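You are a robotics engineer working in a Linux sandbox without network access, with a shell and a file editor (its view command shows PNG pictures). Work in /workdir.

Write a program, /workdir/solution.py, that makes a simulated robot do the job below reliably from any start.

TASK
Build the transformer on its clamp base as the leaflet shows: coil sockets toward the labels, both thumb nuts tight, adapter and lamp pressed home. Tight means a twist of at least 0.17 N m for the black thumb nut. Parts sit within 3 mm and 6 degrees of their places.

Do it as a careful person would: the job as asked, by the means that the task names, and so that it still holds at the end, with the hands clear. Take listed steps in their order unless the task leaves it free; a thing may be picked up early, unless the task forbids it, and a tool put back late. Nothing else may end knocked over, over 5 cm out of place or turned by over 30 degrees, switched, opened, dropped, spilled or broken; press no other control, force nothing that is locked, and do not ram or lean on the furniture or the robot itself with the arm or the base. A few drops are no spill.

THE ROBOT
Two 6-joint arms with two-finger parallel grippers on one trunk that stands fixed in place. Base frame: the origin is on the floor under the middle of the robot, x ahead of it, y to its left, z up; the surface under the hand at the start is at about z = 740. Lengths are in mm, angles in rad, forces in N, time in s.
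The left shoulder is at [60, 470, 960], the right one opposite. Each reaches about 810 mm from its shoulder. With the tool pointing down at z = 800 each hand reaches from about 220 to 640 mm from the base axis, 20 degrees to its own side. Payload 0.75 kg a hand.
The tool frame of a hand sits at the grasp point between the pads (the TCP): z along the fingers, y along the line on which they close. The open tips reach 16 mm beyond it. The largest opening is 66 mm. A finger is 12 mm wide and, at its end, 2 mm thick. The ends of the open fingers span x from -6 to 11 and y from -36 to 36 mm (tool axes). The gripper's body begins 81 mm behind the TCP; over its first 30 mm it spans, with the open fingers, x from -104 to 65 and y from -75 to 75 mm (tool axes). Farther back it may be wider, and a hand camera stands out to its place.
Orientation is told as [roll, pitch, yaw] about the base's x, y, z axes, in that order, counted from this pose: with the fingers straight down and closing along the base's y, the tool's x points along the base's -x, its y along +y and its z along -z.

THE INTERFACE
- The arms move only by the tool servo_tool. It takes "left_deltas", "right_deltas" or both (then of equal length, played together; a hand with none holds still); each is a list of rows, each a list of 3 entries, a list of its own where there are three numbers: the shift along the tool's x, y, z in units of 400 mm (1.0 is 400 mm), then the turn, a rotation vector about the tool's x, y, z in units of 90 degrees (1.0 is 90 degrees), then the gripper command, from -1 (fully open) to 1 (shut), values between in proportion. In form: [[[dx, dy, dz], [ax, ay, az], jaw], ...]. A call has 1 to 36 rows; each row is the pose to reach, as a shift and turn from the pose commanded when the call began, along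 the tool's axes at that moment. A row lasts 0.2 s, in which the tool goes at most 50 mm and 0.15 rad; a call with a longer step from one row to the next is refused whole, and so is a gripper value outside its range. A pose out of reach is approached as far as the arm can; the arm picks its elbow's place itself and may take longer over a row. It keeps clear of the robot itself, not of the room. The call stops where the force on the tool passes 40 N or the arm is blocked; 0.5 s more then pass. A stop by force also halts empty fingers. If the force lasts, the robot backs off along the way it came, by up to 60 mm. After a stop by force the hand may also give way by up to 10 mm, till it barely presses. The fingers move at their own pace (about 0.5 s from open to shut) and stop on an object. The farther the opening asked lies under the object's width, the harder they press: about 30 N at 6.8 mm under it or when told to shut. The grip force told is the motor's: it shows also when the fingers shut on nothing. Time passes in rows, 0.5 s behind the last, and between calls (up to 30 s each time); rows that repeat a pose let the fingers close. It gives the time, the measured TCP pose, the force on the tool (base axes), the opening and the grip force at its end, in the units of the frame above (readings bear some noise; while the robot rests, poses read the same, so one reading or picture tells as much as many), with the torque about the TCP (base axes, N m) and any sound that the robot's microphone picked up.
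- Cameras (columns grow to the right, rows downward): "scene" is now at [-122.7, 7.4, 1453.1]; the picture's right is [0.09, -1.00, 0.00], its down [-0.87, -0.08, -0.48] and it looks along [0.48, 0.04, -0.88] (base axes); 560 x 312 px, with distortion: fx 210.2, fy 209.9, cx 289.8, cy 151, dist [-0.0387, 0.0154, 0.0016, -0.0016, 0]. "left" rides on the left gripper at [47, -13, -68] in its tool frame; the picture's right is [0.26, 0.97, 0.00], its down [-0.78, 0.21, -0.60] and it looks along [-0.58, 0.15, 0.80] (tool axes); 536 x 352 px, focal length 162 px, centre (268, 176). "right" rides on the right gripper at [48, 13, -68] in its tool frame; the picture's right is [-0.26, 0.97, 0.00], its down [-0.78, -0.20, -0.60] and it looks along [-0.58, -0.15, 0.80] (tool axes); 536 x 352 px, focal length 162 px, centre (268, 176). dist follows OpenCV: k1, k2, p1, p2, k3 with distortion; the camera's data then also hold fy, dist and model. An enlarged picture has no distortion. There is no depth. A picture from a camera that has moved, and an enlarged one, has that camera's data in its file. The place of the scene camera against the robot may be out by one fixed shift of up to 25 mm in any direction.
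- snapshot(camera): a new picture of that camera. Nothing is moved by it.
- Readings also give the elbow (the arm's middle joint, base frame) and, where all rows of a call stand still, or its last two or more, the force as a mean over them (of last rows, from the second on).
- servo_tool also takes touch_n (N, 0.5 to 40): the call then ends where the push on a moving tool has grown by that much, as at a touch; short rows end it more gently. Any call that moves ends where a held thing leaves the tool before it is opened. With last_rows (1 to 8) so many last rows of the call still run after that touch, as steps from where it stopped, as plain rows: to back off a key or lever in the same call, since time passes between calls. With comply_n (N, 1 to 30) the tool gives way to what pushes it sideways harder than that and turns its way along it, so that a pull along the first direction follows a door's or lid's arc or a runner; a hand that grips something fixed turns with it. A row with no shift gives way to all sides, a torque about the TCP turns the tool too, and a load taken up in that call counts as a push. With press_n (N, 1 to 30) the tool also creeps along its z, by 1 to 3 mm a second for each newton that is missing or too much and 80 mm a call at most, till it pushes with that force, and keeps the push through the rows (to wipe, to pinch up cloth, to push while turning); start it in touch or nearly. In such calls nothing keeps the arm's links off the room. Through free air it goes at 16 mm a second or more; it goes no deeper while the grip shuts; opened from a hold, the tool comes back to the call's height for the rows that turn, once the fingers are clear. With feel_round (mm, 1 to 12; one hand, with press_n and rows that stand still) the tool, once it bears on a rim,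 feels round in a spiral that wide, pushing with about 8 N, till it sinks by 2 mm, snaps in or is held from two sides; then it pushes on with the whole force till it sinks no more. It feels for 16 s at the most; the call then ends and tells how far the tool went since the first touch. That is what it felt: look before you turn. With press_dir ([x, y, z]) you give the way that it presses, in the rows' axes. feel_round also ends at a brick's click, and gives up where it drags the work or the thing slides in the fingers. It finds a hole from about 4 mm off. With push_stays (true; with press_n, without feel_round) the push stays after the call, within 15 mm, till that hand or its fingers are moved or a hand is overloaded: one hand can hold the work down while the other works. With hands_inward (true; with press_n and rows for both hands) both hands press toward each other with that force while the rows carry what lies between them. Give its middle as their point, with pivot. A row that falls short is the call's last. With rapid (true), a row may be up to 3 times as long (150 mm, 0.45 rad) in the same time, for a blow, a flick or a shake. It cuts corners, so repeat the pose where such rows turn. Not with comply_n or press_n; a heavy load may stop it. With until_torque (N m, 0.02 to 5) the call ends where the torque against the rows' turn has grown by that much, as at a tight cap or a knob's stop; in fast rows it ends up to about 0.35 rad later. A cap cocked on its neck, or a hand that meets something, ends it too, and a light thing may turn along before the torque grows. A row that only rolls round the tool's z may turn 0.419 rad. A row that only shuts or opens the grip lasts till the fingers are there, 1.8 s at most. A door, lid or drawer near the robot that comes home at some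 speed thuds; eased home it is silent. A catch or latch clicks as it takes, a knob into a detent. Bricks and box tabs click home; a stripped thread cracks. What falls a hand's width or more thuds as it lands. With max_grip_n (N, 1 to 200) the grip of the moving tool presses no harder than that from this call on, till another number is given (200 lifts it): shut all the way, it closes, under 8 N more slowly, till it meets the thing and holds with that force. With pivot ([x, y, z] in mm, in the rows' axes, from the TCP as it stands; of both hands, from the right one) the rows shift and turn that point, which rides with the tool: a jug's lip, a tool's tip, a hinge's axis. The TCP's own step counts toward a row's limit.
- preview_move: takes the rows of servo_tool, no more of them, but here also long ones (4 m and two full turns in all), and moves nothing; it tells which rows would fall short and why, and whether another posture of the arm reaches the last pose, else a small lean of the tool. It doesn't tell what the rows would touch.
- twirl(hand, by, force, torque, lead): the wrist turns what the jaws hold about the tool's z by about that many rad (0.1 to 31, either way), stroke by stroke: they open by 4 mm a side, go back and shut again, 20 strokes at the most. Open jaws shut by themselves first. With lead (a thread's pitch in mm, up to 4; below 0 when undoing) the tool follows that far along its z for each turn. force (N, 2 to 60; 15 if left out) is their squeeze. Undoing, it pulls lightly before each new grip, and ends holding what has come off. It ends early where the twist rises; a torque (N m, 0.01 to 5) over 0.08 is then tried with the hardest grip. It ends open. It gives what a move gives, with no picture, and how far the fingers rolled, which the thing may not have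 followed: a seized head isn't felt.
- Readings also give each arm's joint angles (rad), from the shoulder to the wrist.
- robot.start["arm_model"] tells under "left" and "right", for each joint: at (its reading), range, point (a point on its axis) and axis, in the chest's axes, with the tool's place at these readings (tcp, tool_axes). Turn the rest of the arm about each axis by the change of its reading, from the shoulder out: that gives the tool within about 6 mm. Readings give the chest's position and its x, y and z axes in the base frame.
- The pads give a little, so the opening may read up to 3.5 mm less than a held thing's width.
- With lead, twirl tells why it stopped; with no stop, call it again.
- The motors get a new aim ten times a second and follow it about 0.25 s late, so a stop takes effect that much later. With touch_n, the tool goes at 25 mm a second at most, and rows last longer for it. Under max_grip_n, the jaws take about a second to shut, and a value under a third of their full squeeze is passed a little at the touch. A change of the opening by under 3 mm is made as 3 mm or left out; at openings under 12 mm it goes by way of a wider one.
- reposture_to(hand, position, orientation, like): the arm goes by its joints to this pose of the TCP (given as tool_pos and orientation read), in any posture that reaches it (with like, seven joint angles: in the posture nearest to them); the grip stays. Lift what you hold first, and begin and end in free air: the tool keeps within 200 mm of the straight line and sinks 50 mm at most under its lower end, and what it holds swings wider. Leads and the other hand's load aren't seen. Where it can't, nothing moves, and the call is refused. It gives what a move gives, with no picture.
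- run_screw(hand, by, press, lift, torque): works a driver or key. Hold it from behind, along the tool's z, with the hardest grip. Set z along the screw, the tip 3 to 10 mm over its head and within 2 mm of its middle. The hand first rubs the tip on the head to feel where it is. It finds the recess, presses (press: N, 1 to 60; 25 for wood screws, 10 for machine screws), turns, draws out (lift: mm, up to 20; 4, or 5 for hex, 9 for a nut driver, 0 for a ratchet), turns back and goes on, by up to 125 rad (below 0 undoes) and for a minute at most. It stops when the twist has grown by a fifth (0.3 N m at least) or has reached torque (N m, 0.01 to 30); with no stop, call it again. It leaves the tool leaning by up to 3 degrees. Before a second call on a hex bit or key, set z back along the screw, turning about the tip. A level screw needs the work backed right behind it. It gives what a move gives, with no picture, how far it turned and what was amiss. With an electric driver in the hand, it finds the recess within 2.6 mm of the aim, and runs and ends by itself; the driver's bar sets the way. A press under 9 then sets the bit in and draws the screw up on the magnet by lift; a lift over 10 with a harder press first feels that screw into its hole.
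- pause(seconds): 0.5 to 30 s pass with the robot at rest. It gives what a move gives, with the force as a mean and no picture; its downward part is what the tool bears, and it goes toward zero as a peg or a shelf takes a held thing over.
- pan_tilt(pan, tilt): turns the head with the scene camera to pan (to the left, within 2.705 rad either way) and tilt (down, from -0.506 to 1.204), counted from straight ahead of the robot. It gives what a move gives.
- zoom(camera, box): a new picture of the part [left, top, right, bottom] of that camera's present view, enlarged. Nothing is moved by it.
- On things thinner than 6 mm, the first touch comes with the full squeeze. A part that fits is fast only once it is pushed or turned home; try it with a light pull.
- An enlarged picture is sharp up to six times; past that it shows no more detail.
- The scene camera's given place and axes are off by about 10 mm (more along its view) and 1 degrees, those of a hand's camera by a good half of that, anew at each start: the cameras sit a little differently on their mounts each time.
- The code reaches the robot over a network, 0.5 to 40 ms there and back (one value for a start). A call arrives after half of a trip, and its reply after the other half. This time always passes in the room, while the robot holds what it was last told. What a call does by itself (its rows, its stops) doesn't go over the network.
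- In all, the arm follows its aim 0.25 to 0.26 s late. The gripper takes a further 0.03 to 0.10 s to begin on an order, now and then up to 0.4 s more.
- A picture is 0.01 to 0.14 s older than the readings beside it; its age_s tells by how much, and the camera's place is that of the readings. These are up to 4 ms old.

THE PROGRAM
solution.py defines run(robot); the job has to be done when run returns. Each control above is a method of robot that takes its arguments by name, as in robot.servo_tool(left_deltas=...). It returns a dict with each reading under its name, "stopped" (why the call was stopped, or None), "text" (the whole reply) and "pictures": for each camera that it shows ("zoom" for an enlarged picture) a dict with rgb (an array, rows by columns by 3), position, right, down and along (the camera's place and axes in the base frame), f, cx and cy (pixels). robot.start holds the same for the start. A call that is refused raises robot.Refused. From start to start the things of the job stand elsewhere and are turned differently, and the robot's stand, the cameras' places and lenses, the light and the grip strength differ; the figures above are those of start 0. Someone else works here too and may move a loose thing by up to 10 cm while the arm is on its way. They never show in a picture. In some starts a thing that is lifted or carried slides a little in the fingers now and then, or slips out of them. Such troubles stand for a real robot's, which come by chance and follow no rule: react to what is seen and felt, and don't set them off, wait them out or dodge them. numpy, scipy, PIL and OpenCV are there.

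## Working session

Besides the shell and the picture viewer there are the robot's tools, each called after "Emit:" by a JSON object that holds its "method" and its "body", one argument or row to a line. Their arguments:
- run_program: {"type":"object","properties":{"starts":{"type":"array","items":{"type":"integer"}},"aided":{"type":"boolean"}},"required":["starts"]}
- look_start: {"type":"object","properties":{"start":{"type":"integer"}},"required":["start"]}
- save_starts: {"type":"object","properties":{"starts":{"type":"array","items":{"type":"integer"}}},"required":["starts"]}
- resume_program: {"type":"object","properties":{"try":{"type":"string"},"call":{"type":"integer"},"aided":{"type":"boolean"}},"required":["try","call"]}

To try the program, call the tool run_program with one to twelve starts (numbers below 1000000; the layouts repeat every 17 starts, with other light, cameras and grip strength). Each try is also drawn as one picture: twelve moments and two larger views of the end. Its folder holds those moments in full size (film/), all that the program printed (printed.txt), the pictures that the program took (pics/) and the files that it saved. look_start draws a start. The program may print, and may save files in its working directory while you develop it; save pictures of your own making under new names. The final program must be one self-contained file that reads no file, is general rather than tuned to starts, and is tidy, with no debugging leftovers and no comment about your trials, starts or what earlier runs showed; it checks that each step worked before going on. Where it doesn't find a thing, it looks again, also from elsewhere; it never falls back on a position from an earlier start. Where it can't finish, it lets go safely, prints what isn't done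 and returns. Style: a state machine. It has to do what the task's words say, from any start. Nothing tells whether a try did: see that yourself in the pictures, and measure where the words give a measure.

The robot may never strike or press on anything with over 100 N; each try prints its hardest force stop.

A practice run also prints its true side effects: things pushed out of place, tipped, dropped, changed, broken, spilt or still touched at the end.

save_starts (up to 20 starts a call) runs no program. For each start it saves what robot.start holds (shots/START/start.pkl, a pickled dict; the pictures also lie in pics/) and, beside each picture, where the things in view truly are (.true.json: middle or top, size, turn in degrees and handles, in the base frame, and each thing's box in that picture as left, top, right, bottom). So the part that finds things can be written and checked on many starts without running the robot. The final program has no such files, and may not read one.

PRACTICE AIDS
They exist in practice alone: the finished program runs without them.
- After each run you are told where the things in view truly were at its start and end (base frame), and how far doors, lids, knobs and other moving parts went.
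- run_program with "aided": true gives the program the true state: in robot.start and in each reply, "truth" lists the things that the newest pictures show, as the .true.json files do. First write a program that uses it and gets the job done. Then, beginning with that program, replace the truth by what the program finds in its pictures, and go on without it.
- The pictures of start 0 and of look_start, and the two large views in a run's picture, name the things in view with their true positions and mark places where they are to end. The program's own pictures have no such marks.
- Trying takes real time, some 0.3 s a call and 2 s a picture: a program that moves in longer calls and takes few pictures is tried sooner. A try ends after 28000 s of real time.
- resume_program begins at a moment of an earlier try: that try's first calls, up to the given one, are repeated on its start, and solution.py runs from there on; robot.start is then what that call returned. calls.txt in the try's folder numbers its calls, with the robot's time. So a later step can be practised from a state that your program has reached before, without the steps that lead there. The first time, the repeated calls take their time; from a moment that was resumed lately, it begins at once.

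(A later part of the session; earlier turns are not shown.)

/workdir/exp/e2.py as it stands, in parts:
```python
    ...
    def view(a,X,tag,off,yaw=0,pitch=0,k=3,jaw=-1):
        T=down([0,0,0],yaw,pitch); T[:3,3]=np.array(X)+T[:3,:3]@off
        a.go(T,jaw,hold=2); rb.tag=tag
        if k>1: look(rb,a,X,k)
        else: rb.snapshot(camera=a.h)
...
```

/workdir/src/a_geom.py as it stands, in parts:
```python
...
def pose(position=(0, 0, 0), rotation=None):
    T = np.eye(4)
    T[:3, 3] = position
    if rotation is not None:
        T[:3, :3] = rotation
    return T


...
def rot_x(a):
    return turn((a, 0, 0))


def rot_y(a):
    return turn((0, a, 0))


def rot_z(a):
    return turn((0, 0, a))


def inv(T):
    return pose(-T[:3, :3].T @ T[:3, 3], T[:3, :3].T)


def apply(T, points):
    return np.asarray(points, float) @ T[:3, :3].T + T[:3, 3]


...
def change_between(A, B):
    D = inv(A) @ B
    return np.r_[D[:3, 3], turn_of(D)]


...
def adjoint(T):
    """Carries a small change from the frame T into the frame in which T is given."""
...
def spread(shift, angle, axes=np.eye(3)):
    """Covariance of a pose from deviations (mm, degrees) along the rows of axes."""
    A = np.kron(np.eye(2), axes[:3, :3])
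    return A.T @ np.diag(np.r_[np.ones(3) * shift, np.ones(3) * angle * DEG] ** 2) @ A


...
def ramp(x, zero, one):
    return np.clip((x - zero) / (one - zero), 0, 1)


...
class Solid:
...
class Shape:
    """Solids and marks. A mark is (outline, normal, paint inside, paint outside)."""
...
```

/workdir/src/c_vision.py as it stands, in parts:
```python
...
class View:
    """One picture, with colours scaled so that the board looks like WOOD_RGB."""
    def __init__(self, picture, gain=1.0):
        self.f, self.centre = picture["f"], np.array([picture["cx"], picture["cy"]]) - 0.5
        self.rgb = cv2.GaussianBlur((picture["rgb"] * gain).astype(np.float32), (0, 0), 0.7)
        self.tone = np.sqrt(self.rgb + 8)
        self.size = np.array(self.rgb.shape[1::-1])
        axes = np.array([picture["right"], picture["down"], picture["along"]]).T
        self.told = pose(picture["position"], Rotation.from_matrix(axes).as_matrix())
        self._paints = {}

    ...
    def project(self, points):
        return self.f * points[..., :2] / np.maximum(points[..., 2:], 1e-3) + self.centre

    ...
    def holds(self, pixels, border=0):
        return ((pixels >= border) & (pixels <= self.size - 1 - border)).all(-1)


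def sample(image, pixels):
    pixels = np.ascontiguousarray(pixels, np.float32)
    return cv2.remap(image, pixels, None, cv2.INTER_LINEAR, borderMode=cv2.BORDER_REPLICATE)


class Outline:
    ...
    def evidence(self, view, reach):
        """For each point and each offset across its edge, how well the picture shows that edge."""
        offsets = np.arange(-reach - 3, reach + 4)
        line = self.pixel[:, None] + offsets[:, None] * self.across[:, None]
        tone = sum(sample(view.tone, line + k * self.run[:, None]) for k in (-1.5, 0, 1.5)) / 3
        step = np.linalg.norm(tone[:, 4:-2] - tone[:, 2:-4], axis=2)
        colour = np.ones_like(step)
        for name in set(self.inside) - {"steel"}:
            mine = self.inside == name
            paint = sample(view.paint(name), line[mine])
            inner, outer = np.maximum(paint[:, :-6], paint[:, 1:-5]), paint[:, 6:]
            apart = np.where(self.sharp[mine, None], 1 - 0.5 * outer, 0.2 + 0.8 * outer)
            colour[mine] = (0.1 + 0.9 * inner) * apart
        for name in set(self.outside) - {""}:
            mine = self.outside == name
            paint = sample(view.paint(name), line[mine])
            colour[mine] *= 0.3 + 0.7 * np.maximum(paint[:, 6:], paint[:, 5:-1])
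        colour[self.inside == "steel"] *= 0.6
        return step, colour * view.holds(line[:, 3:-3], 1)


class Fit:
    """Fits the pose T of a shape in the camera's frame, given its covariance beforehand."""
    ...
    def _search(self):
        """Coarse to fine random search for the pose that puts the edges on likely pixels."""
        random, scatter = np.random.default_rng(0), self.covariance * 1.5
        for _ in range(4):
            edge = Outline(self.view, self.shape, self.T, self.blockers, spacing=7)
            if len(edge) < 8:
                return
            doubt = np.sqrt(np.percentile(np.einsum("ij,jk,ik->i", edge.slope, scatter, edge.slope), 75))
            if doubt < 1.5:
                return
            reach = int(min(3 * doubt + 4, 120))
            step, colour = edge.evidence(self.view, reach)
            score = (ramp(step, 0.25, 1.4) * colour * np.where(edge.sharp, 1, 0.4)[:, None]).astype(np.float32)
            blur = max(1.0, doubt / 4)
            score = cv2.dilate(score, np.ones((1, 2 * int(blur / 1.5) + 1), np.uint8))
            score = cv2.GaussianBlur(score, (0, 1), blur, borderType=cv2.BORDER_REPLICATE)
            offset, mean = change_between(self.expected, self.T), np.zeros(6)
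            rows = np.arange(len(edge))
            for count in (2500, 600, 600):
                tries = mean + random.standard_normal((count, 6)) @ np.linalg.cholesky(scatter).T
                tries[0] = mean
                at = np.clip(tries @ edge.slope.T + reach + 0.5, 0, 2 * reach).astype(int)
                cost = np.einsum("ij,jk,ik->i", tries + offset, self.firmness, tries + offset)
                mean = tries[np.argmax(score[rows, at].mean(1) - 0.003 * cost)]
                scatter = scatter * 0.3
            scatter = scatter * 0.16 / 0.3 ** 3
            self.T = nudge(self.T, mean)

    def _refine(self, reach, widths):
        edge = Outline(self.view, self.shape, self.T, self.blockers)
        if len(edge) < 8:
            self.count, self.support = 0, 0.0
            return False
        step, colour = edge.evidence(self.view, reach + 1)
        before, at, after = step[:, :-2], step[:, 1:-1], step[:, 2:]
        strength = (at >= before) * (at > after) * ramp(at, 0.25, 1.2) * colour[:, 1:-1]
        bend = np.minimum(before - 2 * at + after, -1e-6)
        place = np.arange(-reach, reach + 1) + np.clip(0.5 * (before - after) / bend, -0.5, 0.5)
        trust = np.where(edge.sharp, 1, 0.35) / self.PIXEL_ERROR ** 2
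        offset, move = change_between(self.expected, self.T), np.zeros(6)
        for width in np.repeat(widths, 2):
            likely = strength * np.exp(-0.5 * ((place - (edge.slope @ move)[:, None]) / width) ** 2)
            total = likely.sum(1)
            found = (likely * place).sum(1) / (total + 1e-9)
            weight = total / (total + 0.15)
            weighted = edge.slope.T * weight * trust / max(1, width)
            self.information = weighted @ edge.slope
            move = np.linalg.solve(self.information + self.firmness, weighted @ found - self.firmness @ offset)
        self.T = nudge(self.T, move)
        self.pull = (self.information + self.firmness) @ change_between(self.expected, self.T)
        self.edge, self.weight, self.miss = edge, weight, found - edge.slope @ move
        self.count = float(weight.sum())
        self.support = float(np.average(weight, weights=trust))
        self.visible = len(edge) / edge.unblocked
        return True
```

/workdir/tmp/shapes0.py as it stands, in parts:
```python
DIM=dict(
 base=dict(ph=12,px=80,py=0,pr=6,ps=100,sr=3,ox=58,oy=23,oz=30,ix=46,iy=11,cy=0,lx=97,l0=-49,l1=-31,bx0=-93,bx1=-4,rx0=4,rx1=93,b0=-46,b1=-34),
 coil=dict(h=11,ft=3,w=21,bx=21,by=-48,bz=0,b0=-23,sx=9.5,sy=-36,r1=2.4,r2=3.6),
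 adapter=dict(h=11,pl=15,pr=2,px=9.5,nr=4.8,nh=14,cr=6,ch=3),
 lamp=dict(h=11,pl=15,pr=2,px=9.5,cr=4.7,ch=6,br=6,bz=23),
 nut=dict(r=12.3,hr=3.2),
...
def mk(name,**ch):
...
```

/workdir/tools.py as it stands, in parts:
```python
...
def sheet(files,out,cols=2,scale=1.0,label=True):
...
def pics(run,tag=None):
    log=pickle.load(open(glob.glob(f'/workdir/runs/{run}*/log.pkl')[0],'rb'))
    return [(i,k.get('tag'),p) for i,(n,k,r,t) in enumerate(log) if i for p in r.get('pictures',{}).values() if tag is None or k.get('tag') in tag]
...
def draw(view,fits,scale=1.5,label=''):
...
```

View /workdir/tmp/a.png

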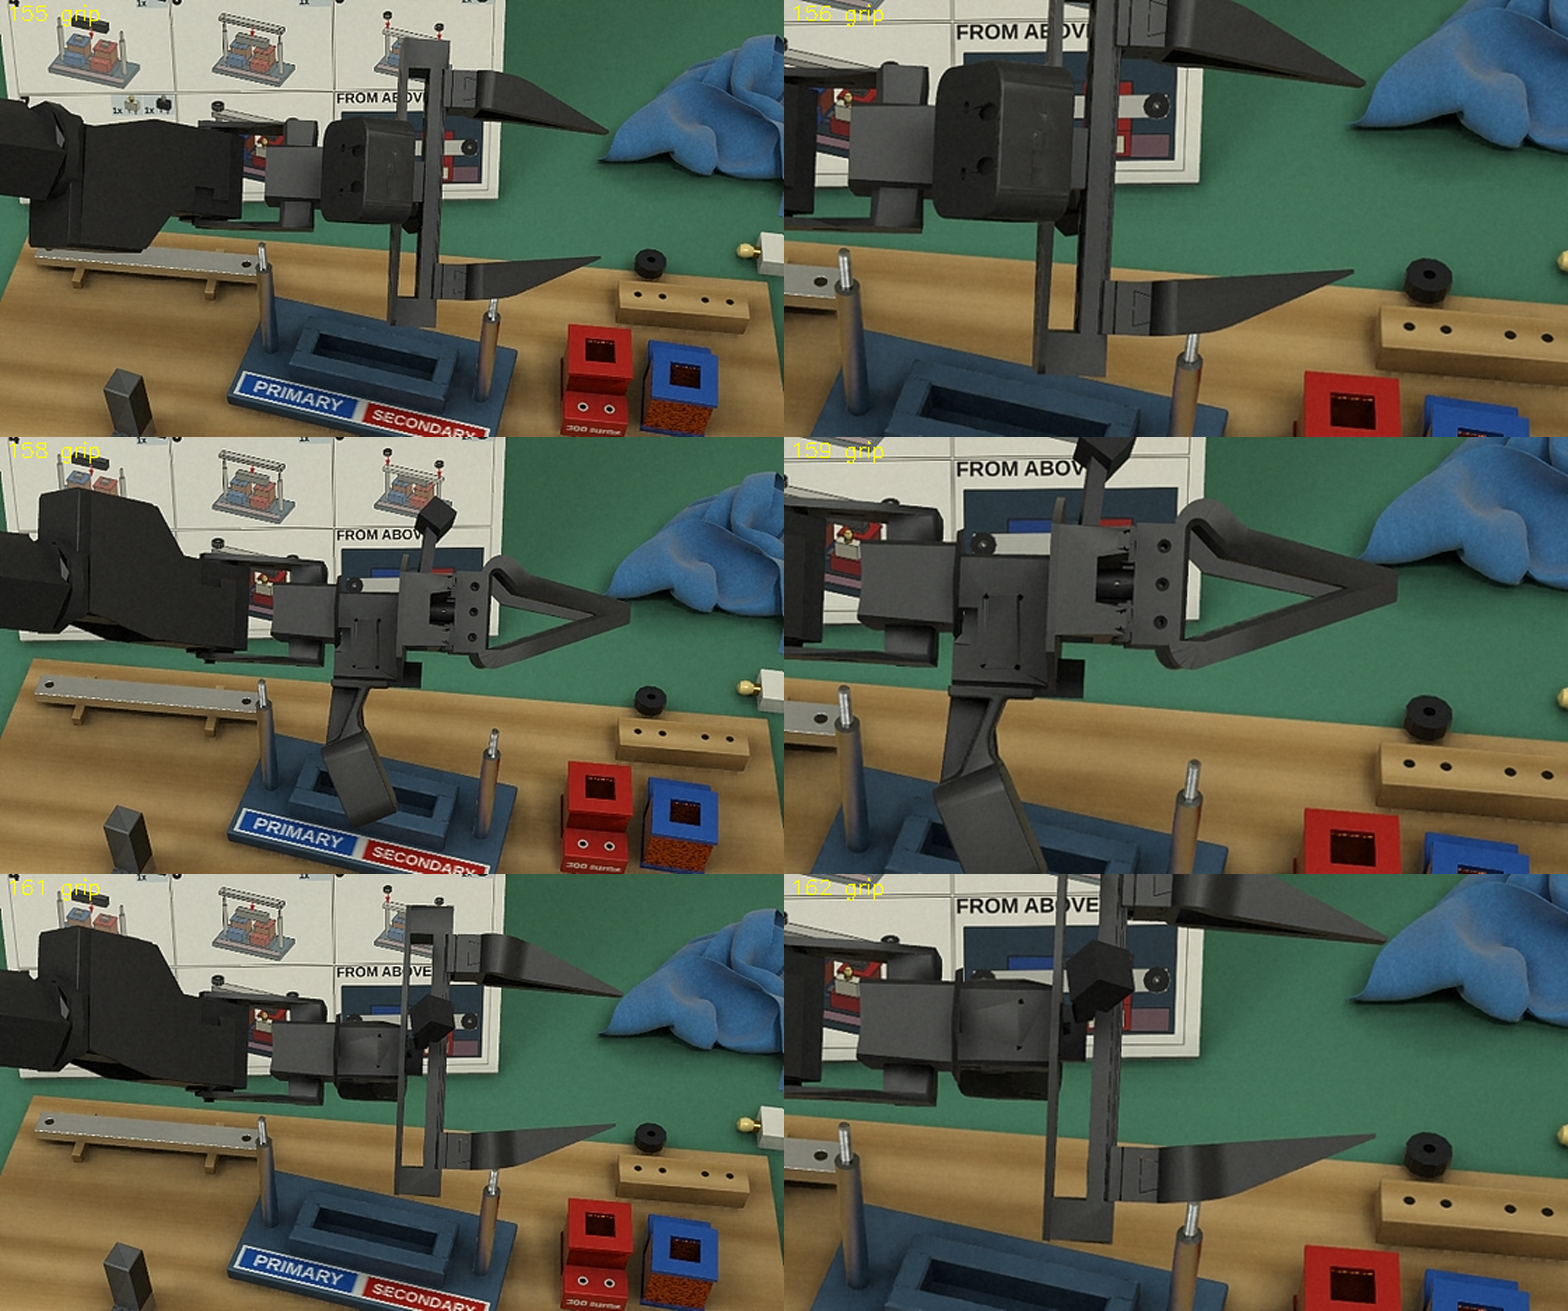

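```bash
cd /workdir; cat > tmp/hdr.py <<'E'
import sys,time,pickle,glob; sys.path.insert(0,'/workdir')
for f in ('src/a_geom.py','src/c_vision.py','tmp/shapes0.py'): exec(open('/workdir/'+f).read())
from tools import *
np.set_printoptions(precision=2,suppress=True,linewidth=200)
R0=np.diag([-1.,1,-1])
def read(r,h): return pose(r[h+'_tool_pos'],Rotation.from_euler('xyz',r[h+'_orientation']).as_matrix()@R0)
def load(run): return pickle.load(open(glob.glob(f'/workdir/runs/{run}*/log.pkl')[0],'rb'))
def reading(log,i):
    while 'left_tool_pos' not in log[i][2]: i-=1
    return log[i][2]
E
cat > tmp/an4.py <<'E'
exec(open('tmp/hdr.py').read())
log=load('007_start7'); P={i:p for i,t,p in pics('007_start7')}
v=View(P[[i for i,t,p in pics('007_start7',['scene'])][1]])
Tb=pose((435,70,749),rot_z(-np.pi/2)); sh=mk('board'); T=inv(v.told)@Tb; A=adjoint(inv(T)); f=Fit(v,sh,T,A@spread(12,1.5)@A.T); cam=Tb@inv(f.T); print(f.support,change_between(v.told,cam))
ims=[]
for i,ax in ((158,0),(161,1)):
    v=View(P[i],1.8); T=inv(cam)@read(reading(log,i),'left'); s=4
    zz,aa=np.meshgrid(np.arange(-260,40,1/s),np.arange(-115,90,1/s)); X=np.zeros(zz.shape+(3,)); X[...,2]=zz; X[...,ax]=aa
    im=np.clip(sample(v.rgb,v.project(apply(T,X))),0,255).astype(np.uint8)[...,::-1].copy()
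    for z in range(-260,40,20): cv2.line(im,((z+260)*s,0),((z+260)*s,900),(0,255,255),1); cv2.putText(im,str(z),((z+260)*s+2,12),0,.45,(0,0,255),1)
    for a in range(-100,90,20): cv2.line(im,(0,(a+115)*s),(1200,(a+115)*s),(0,255,255),1); cv2.putText(im,str(a),(2,(a+115)*s-2),0,.45,(0,0,255),1)
    ims.append(im)
sheet(ims,'tmp/a.png',1)
E
rm -f tmp/a.png; python3 tmp/an4.py
```

```text
0.752772835308781 [ 0.   -8.18 15.27 -0.03 -0.01  0.  ]
```

View /workdir/tmp/a.png

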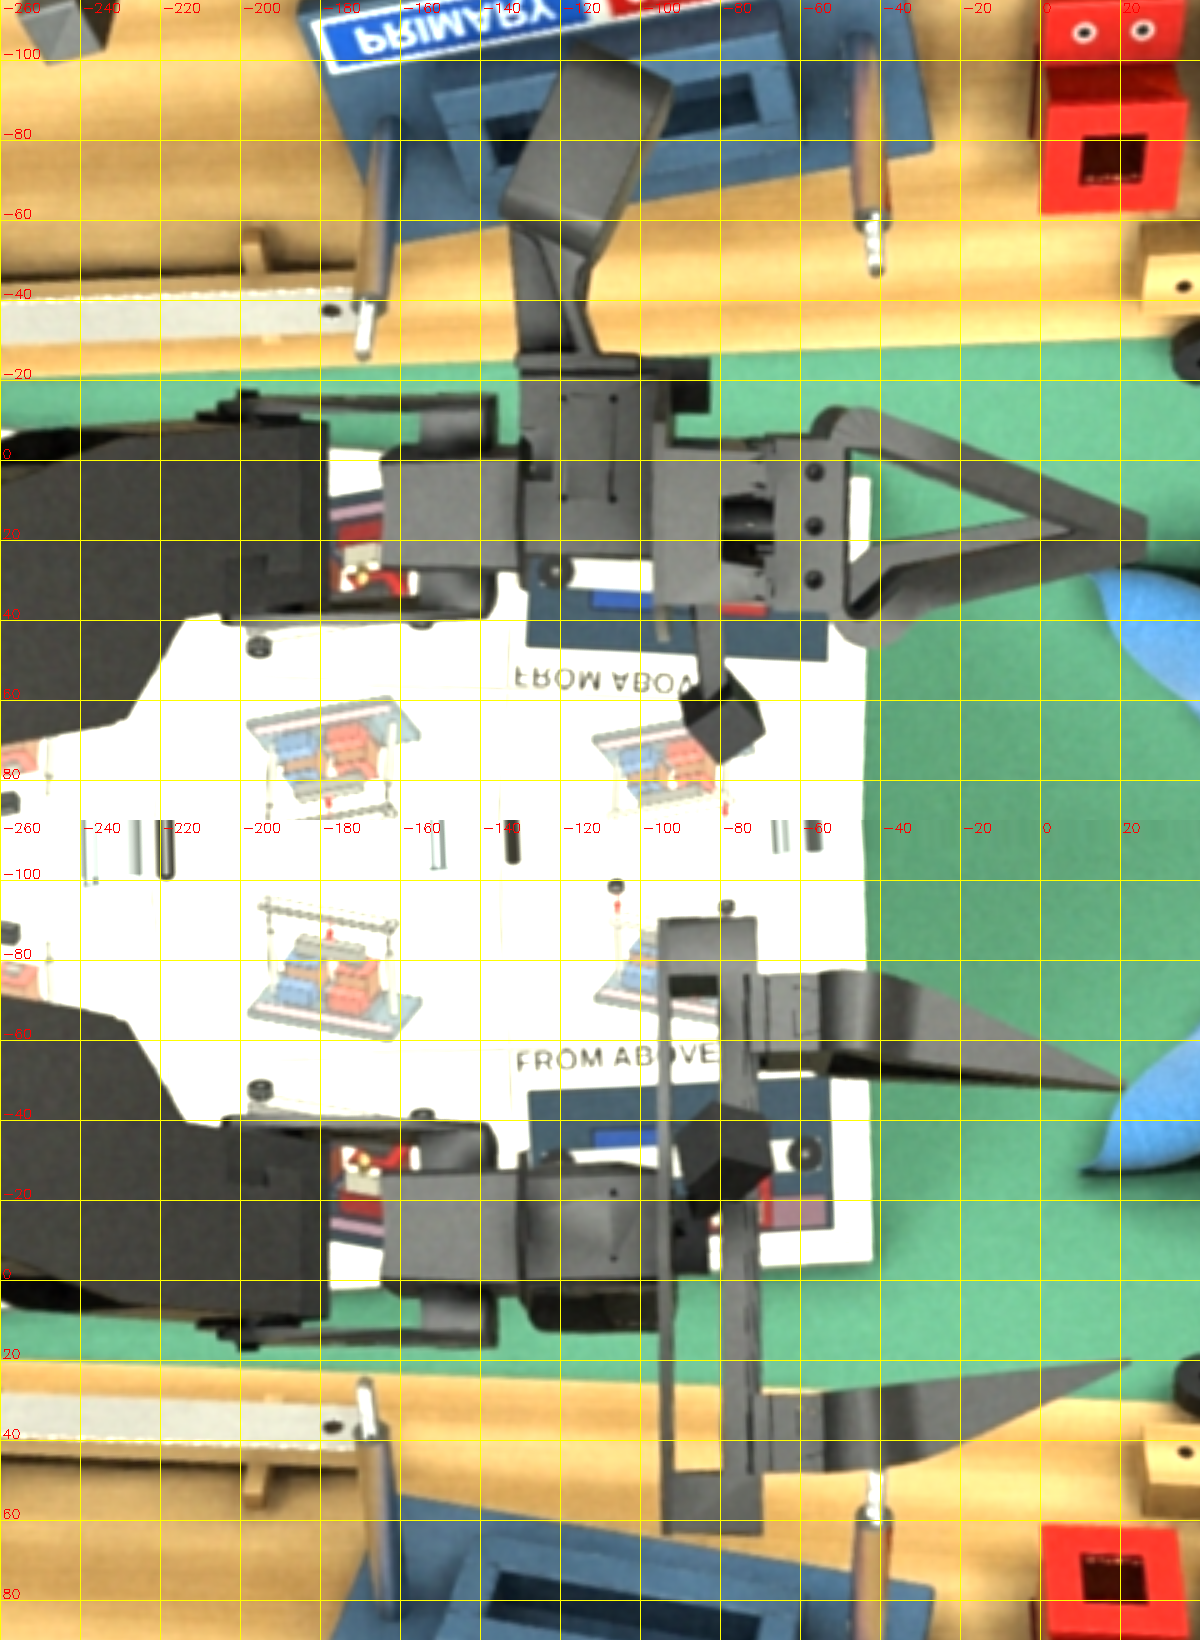

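```bash
cd /workdir; cat >> tmp/shapes0.py <<'E'
DIM['base'].update(px=82,l0=-49,l1=-27,b0=-46.5,b1=-29.5,lx=95,bx0=-92,bx1=-4,rx0=4,rx1=92,ps=104)
def finger(s,w):
    return Solid([(x,s*(y+w/2),z) for z,xs,ys in((16,(-3,8),(0,2)),(-48,(-26,31),(5,26)),(-78,(-20,23),(5,26))) for x in xs for y in ys])
def hand(w): return Shape([finger(1,w),finger(-1,w)])
E
cat >> tmp/hdr.py <<'E'
def gain_of(p):
    im=p['rgb'].reshape(-1,3).astype(float)+1; R,G,B=im.T
    w=(R>1.18*G)&(G>1.35*B)&(R<1.6*G)&(G>60)
    return WOOD_RGB/np.median(im[w],0) if w.sum()>3000 else np.ones(3)
def bundle(name,items,keys,iters=5,prior=2.0):
    # items: dict(v,T,C,bl)
    for it in range(iters):
        sh=mk(name); per=[mk(name,**{k:DIM[name][k]+1e-3}) for k in keys]
        H=np.eye(len(keys))/prior**2; g=np.zeros(len(keys)); sup=[]
        for m in items:
            f=Fit(m['v'],sh,m['T'],m['C'],m['bl'],search=it==0); m['f']=f; m['T']=f.T; sup.append(f.support)
            if f.support<0.3: continue
            e=f.edge
            Jd=np.array([((p.point[e.index]-sh.point[e.index])/1e-3*e.slope[:,:3]).sum(1) if len(p.point)==len(sh.point) else np.zeros(len(e)) for p in per]).T
            J=np.c_[e.slope,Jd]; w=f.weight*np.where(e.sharp,1,.35)/1.6**2
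            A=(J.T*w)@J; b=(J.T*w)@f.miss; A[:6,:6]+=f.firmness
            K=np.linalg.solve(A[:6,:6],A[:6,6:]); H+=A[6:,6:]-A[6:,:6]@K; g+=b[6:]-K.T@b[:6]
        d=np.linalg.solve(H,g)
        for k,x in zip(keys,d): DIM[name][k]+=1.3*x
    sd=np.sqrt(np.diag(np.linalg.inv(H)))
    print(name,'support',np.mean(sup).round(2),np.min(sup).round(2),' '.join(f'{k}={DIM[name][k]:.2f}({s:.2f})' for k,s in zip(keys,sd)))
def item(log,i,cam,Tw,sd=(12,2.5)):
    p=list(log[i][2]['pictures'].values())[0]; v=View(p,gain_of(p)); T=inv(v.told)@Tw; A=adjoint(inv(T)); r=reading(log,i)
    bl=[] if cam=='scene' else [(hand(r[cam+'_gripper_width']),inv(v.told)@read(r,cam),4)]
    return dict(v=v,T=T,C=A@spread(*sd)@A.T,bl=bl,i=i,cam=cam,r=r,Tw=Tw)
E
cat > tmp/an5.py <<'E'
exec(open('tmp/hdr.py').read())
items=[]
for run,B in (('007_start7',(445,70)),('007_start10',(495,120)),('007_start3',(445,-30))):
    log=load(run)
    for i,(n,k,r,t) in enumerate(log):
        if n=='zoom' and k['tag'] in('cal','cal2') and not(run=='007_start7' and i>145):
            items.append(dict(item(log,i,k['camera'],pose((*B,749),rot_z(-np.pi/2))),run=run,tag=k['tag']))
bundle('base',items,[k for k in DIM['base']],6)
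pickle.dump([dict(run=m['run'],i=m['i'],cam=m['cam'],r={k:x for k,x in m['r'].items() if k not in('pictures','truth')},tag=m['tag'],told=m['v'].told,Tw=m['Tw'],T=m['f'].T,info=m['f'].information,sup=m['f'].support) for m in items],open('tmp/cal.pkl','wb'))
print(np.sort([m['f'].support for m in items]))
o=np.argsort([m['f'].support for m in items])
sheet([draw(items[j]['v'],[items[j]['f']],1.5) for j in (o[0],o[10],o[50],o[-1])],'tmp/a.png',2)
E
rm -f tmp/a.png; time python3 tmp/an5.py
```

```text
base support 0.74 0.57 ph=12.16(0.05) px=82.30(0.03) py=-0.27(0.05) pr=5.88(0.01) ps=103.39(0.07) sr=2.72(0.02) ox=58.90(0.03) oy=24.46(0.02) oz=30.63(0.07) ix=45.73(0.05) iy=10.67(0.02) cy=-0.25(0.03) lx=95.75(0.04) l0=-49.42(0.02) l1=-26.63(0.02) bx0=-92.30(0.06) bx1=-4.34(0.05) rx0=4.34(0.05) rx1=92.23(0.06) b0=-46.92(0.02) b1=-29.23(0.02)
[0.57 0.58 0.58 0.59 0.6  0.6  0.6  0.62 0.64 0.65 0.67 0.68 0.68 0.69 0.69 0.69 0.69 0.7  0.7  0.7  0.7  0.71 0.71 0.71 0.71 0.71 0.71 0.72 0.72 0.72 0.72 0.72 0.72 0.72 0.73 0.73 0.73 0.73 0.73
 0.74 0.74 0.74 0.74 0.74 0.74 0.74 0.74 0.75 0.75 0.75 0.75 0.75 0.75 0.75 0.75 0.75 0.75 0.75 0.75 0.75 0.75 0.75 0.75 0.75 0.76 0.76 0.76 0.76 0.76 0.76 0.76 0.76 0.76 0.76 0.76 0.76 0.76 0.76
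 0.76 0.76 0.76 0.76 0.76 0.76 0.76 0.76 0.76 0.77 0.77 0.77 0.77 0.77 0.77 0.77 0.77 0.77 0.77 0.77 0.77 0.77 0.77 0.77 0.77 0.78 0.78 0.78 0.78 0.78 0.78 0.78 0.78 0.78 0.78 0.78 0.78 0.78 0.78
 0.78 0.78 0.78 0.78 0.78 0.79 0.79 0.79 0.79 0.79 0.79 0.79 0.79 0.79 0.79 0.79 0.79 0.8  0.8  0.8  0.81 0.81 0.82 0.83]
real	0m46.633s
user	0m57.970s
sys	0m1.397s
```

View /workdir/tmp/a.png

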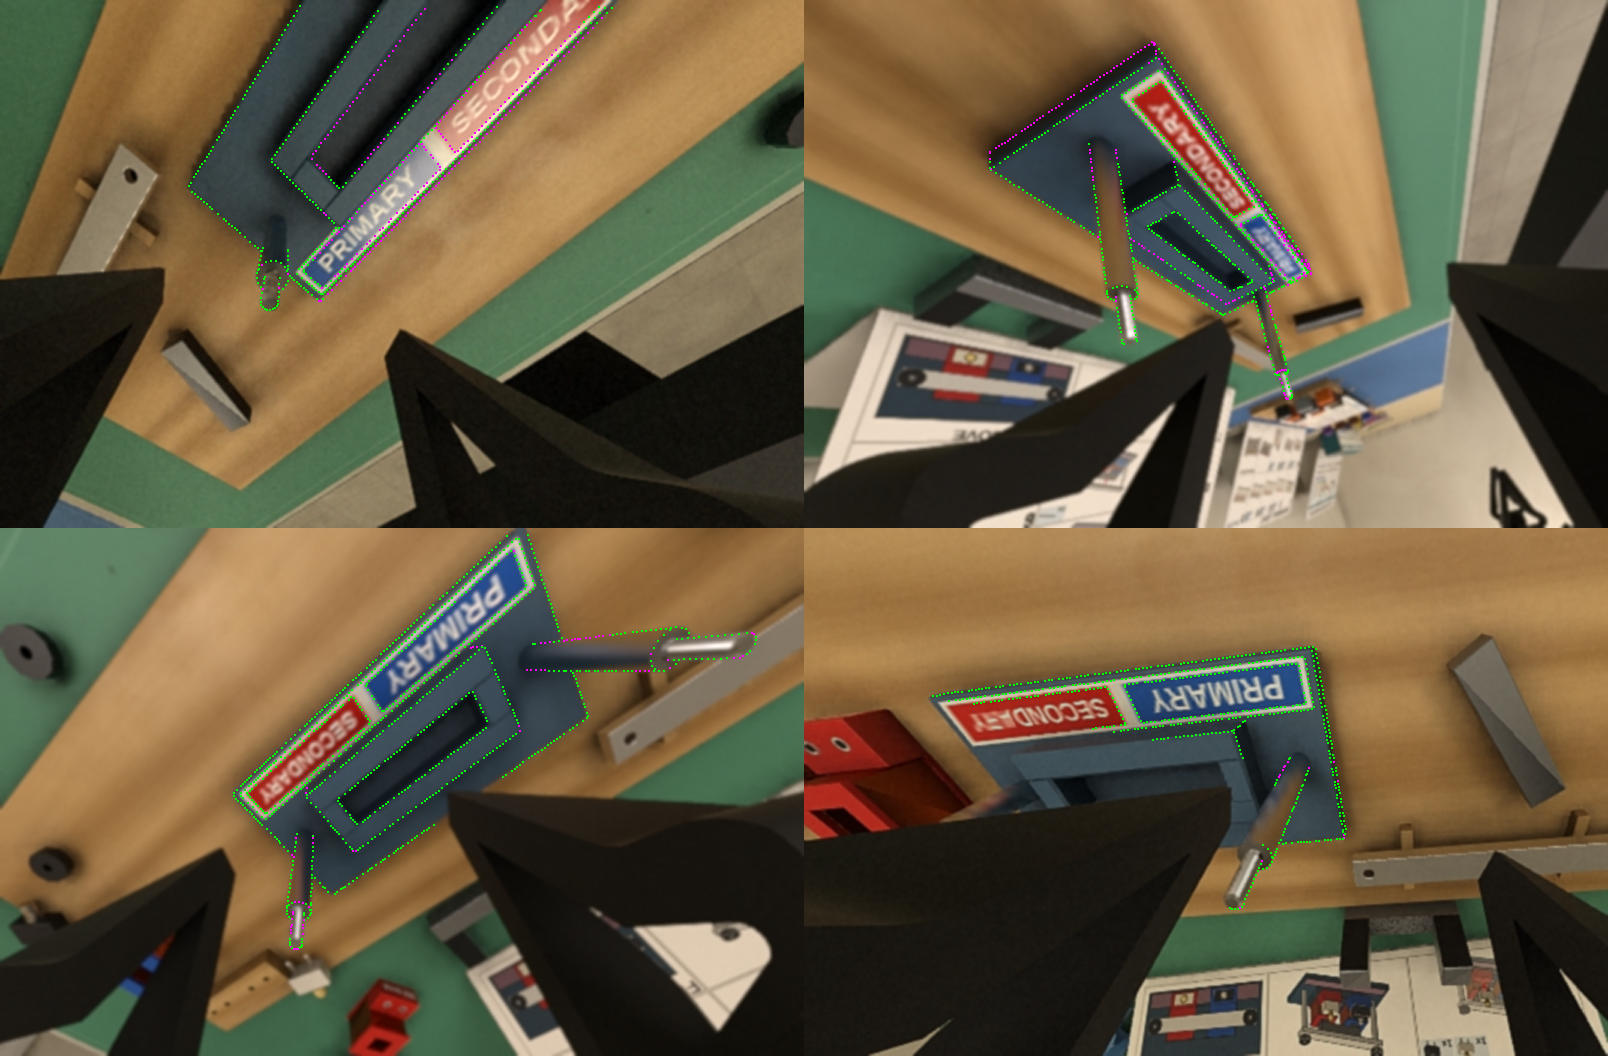

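```bash
cd /workdir; python3 - <<'E'
s=open('src/c_vision.py').read()
s=s.replace("        self.tone = np.sqrt(self.rgb + 8)\n","")
s=s.replace("sample(view.tone, line","sample(view.rgb, line")
s=s.replace("""        colour = np.ones_like(step)
""","""        contrast = step / np.sqrt(2 * (tone[:, 4:-2] + tone[:, 2:-4]).mean(2) + 32)
        colour = np.ones_like(step)
""")
s=s.replace("return step, colour * view.holds(line[:, 3:-3], 1)","return step, ramp(contrast, 0.25, 1.2) * colour * view.holds(line[:, 3:-3], 1)")
s=s.replace("""            step, colour = edge.evidence(self.view, reach)
            score = (ramp(step, 0.25, 1.4) * colour * np""","""            score = (edge.evidence(self.view, reach)[1] * np""")
s=s.replace("step, colour = edge.evidence(self.view, reach + 1)","step, score = edge.evidence(self.view, reach + 1)")
s=s.replace("* ramp(at, 0.25, 1.2) * colour[:, 1:-1]","* score[:, 1:-1]")
open('src/c_vision.py','w').write(s)
E
cat >> tmp/shapes0.py <<'E'
DIM['base'].update(ph=12,px=82,py=0,pr=6,ps=103,sr=2.9,ox=58.7,oy=24.4,oz=30.6,ix=45.6,iy=10.6,cy=0,lx=95.3,l0=-49.2,l1=-26.7,bx0=-92,bx1=-4.3,rx0=4.3,rx1=92,b0=-46.8,b1=-29.2)
DIM['bar'].update(hx=82)
E
python3 tmp/an5.py | head -1
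cat > tmp/an6.py <<'E'
exec(open('tmp/hdr.py').read())
log=load('006'); ims=[]
def tilted(c,yaw,tilt): return pose(c,rot_z(yaw*DEG)@rot_x(tilt*DEG))
def go(name,idx,cam,Tws,keys=None):
    items=[]
    for i in idx:
        best=None
        for Tw in Tws:
            m=item(log,i,cam,Tw,(8,2)); m['C']+=spread(1.5,4); f=Fit(m['v'],mk(name),m['T'],m['C'],m['bl'])
            if best is None or f.count>best[0]: best=(f.count,m)
        items.append(best[1])
    bundle(name,items,keys or list(DIM[name]),8)
    ims.extend(draw(m['v'],[m['f']],1.0,'%.2f'%m['f'].support) for m in items[:3])
go('coil',(10,12,14),'right',[pose((432,-280,771),rot_z(-np.pi/2))@pose((0,12.5,0))])
for n,c,y,t,idx in(('adapter',(475,-353,754),137,78,(16,18,20)),('lamp',(289,-279,754),126,76,(28,30,32))):
    go(n,idx,'right',[pose(c,rot_z((y+a)*DEG)@rot_x(s*t*DEG)@rot_y(r*DEG)) for a in (0,) for s in(1,-1) for r in(-12,0,12)])
go('nut',(22,24,26),'right',[pose((345,-270,756.5))])
go('bar',(49,51),'left',[tilted((522,165,764),-90,0)])
go('core',(45,47),'left',[tilted((305,121,784),-93,0)])
sheet(ims,'tmp/a.png',3)
E
rm -f tmp/a.png; python3 tmp/an6.py
```

```text
base support 0.74 0.58 ph=12.31(0.05) px=82.23(0.03) py=-0.22(0.05) pr=5.90(0.01) ps=103.41(0.07) sr=2.71(0.02) ox=58.76(0.03) oy=24.38(0.02) oz=30.84(0.07) ix=45.85(0.05) iy=10.80(0.02) cy=-0.32(0.03) lx=95.62(0.04) l0=-49.34(0.02) l1=-26.70(0.02) bx0=-92.38(0.06) bx1=-4.11(0.05) rx0=4.06(0.05) rx1=92.35(0.06) b0=-47.00(0.02) b1=-29.13(0.02)
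coil support 0.73 0.72 h=10.76(0.05) ft=3.54(0.18) w=21.38(0.10) bx=21.21(0.20) by=-48.12(0.13) bz=0.75(0.24) b0=-23.52(0.11) sx=9.51(0.05) sy=-36.70(0.11) r1=2.35(0.04) r2=3.69(0.04)
adapter support 0.59 0.45 h=10.95(0.04) pl=15.11(0.11) pr=1.86(0.04) px=9.60(0.05) nr=4.86(0.05) nh=14.36(0.12) cr=6.13(0.11) ch=3.20(0.09)
lamp support 0.65 0.62 h=11.08(0.04) pl=14.84(0.12) pr=1.74(0.04) px=9.48(0.04) cr=5.00(0.07) ch=5.77(0.10) br=6.13(0.05) bz=23.01(0.08)
nut support 0.71 0.67 r=12.41(0.42) hr=3.40(0.12)
bar support 0.8 0.74 hx=81.84(0.20) hr=3.75(0.11) w=10.97(0.09)
core support 0.67 0.57 i=24.97(0.15) b=-15.53(0.74)
```

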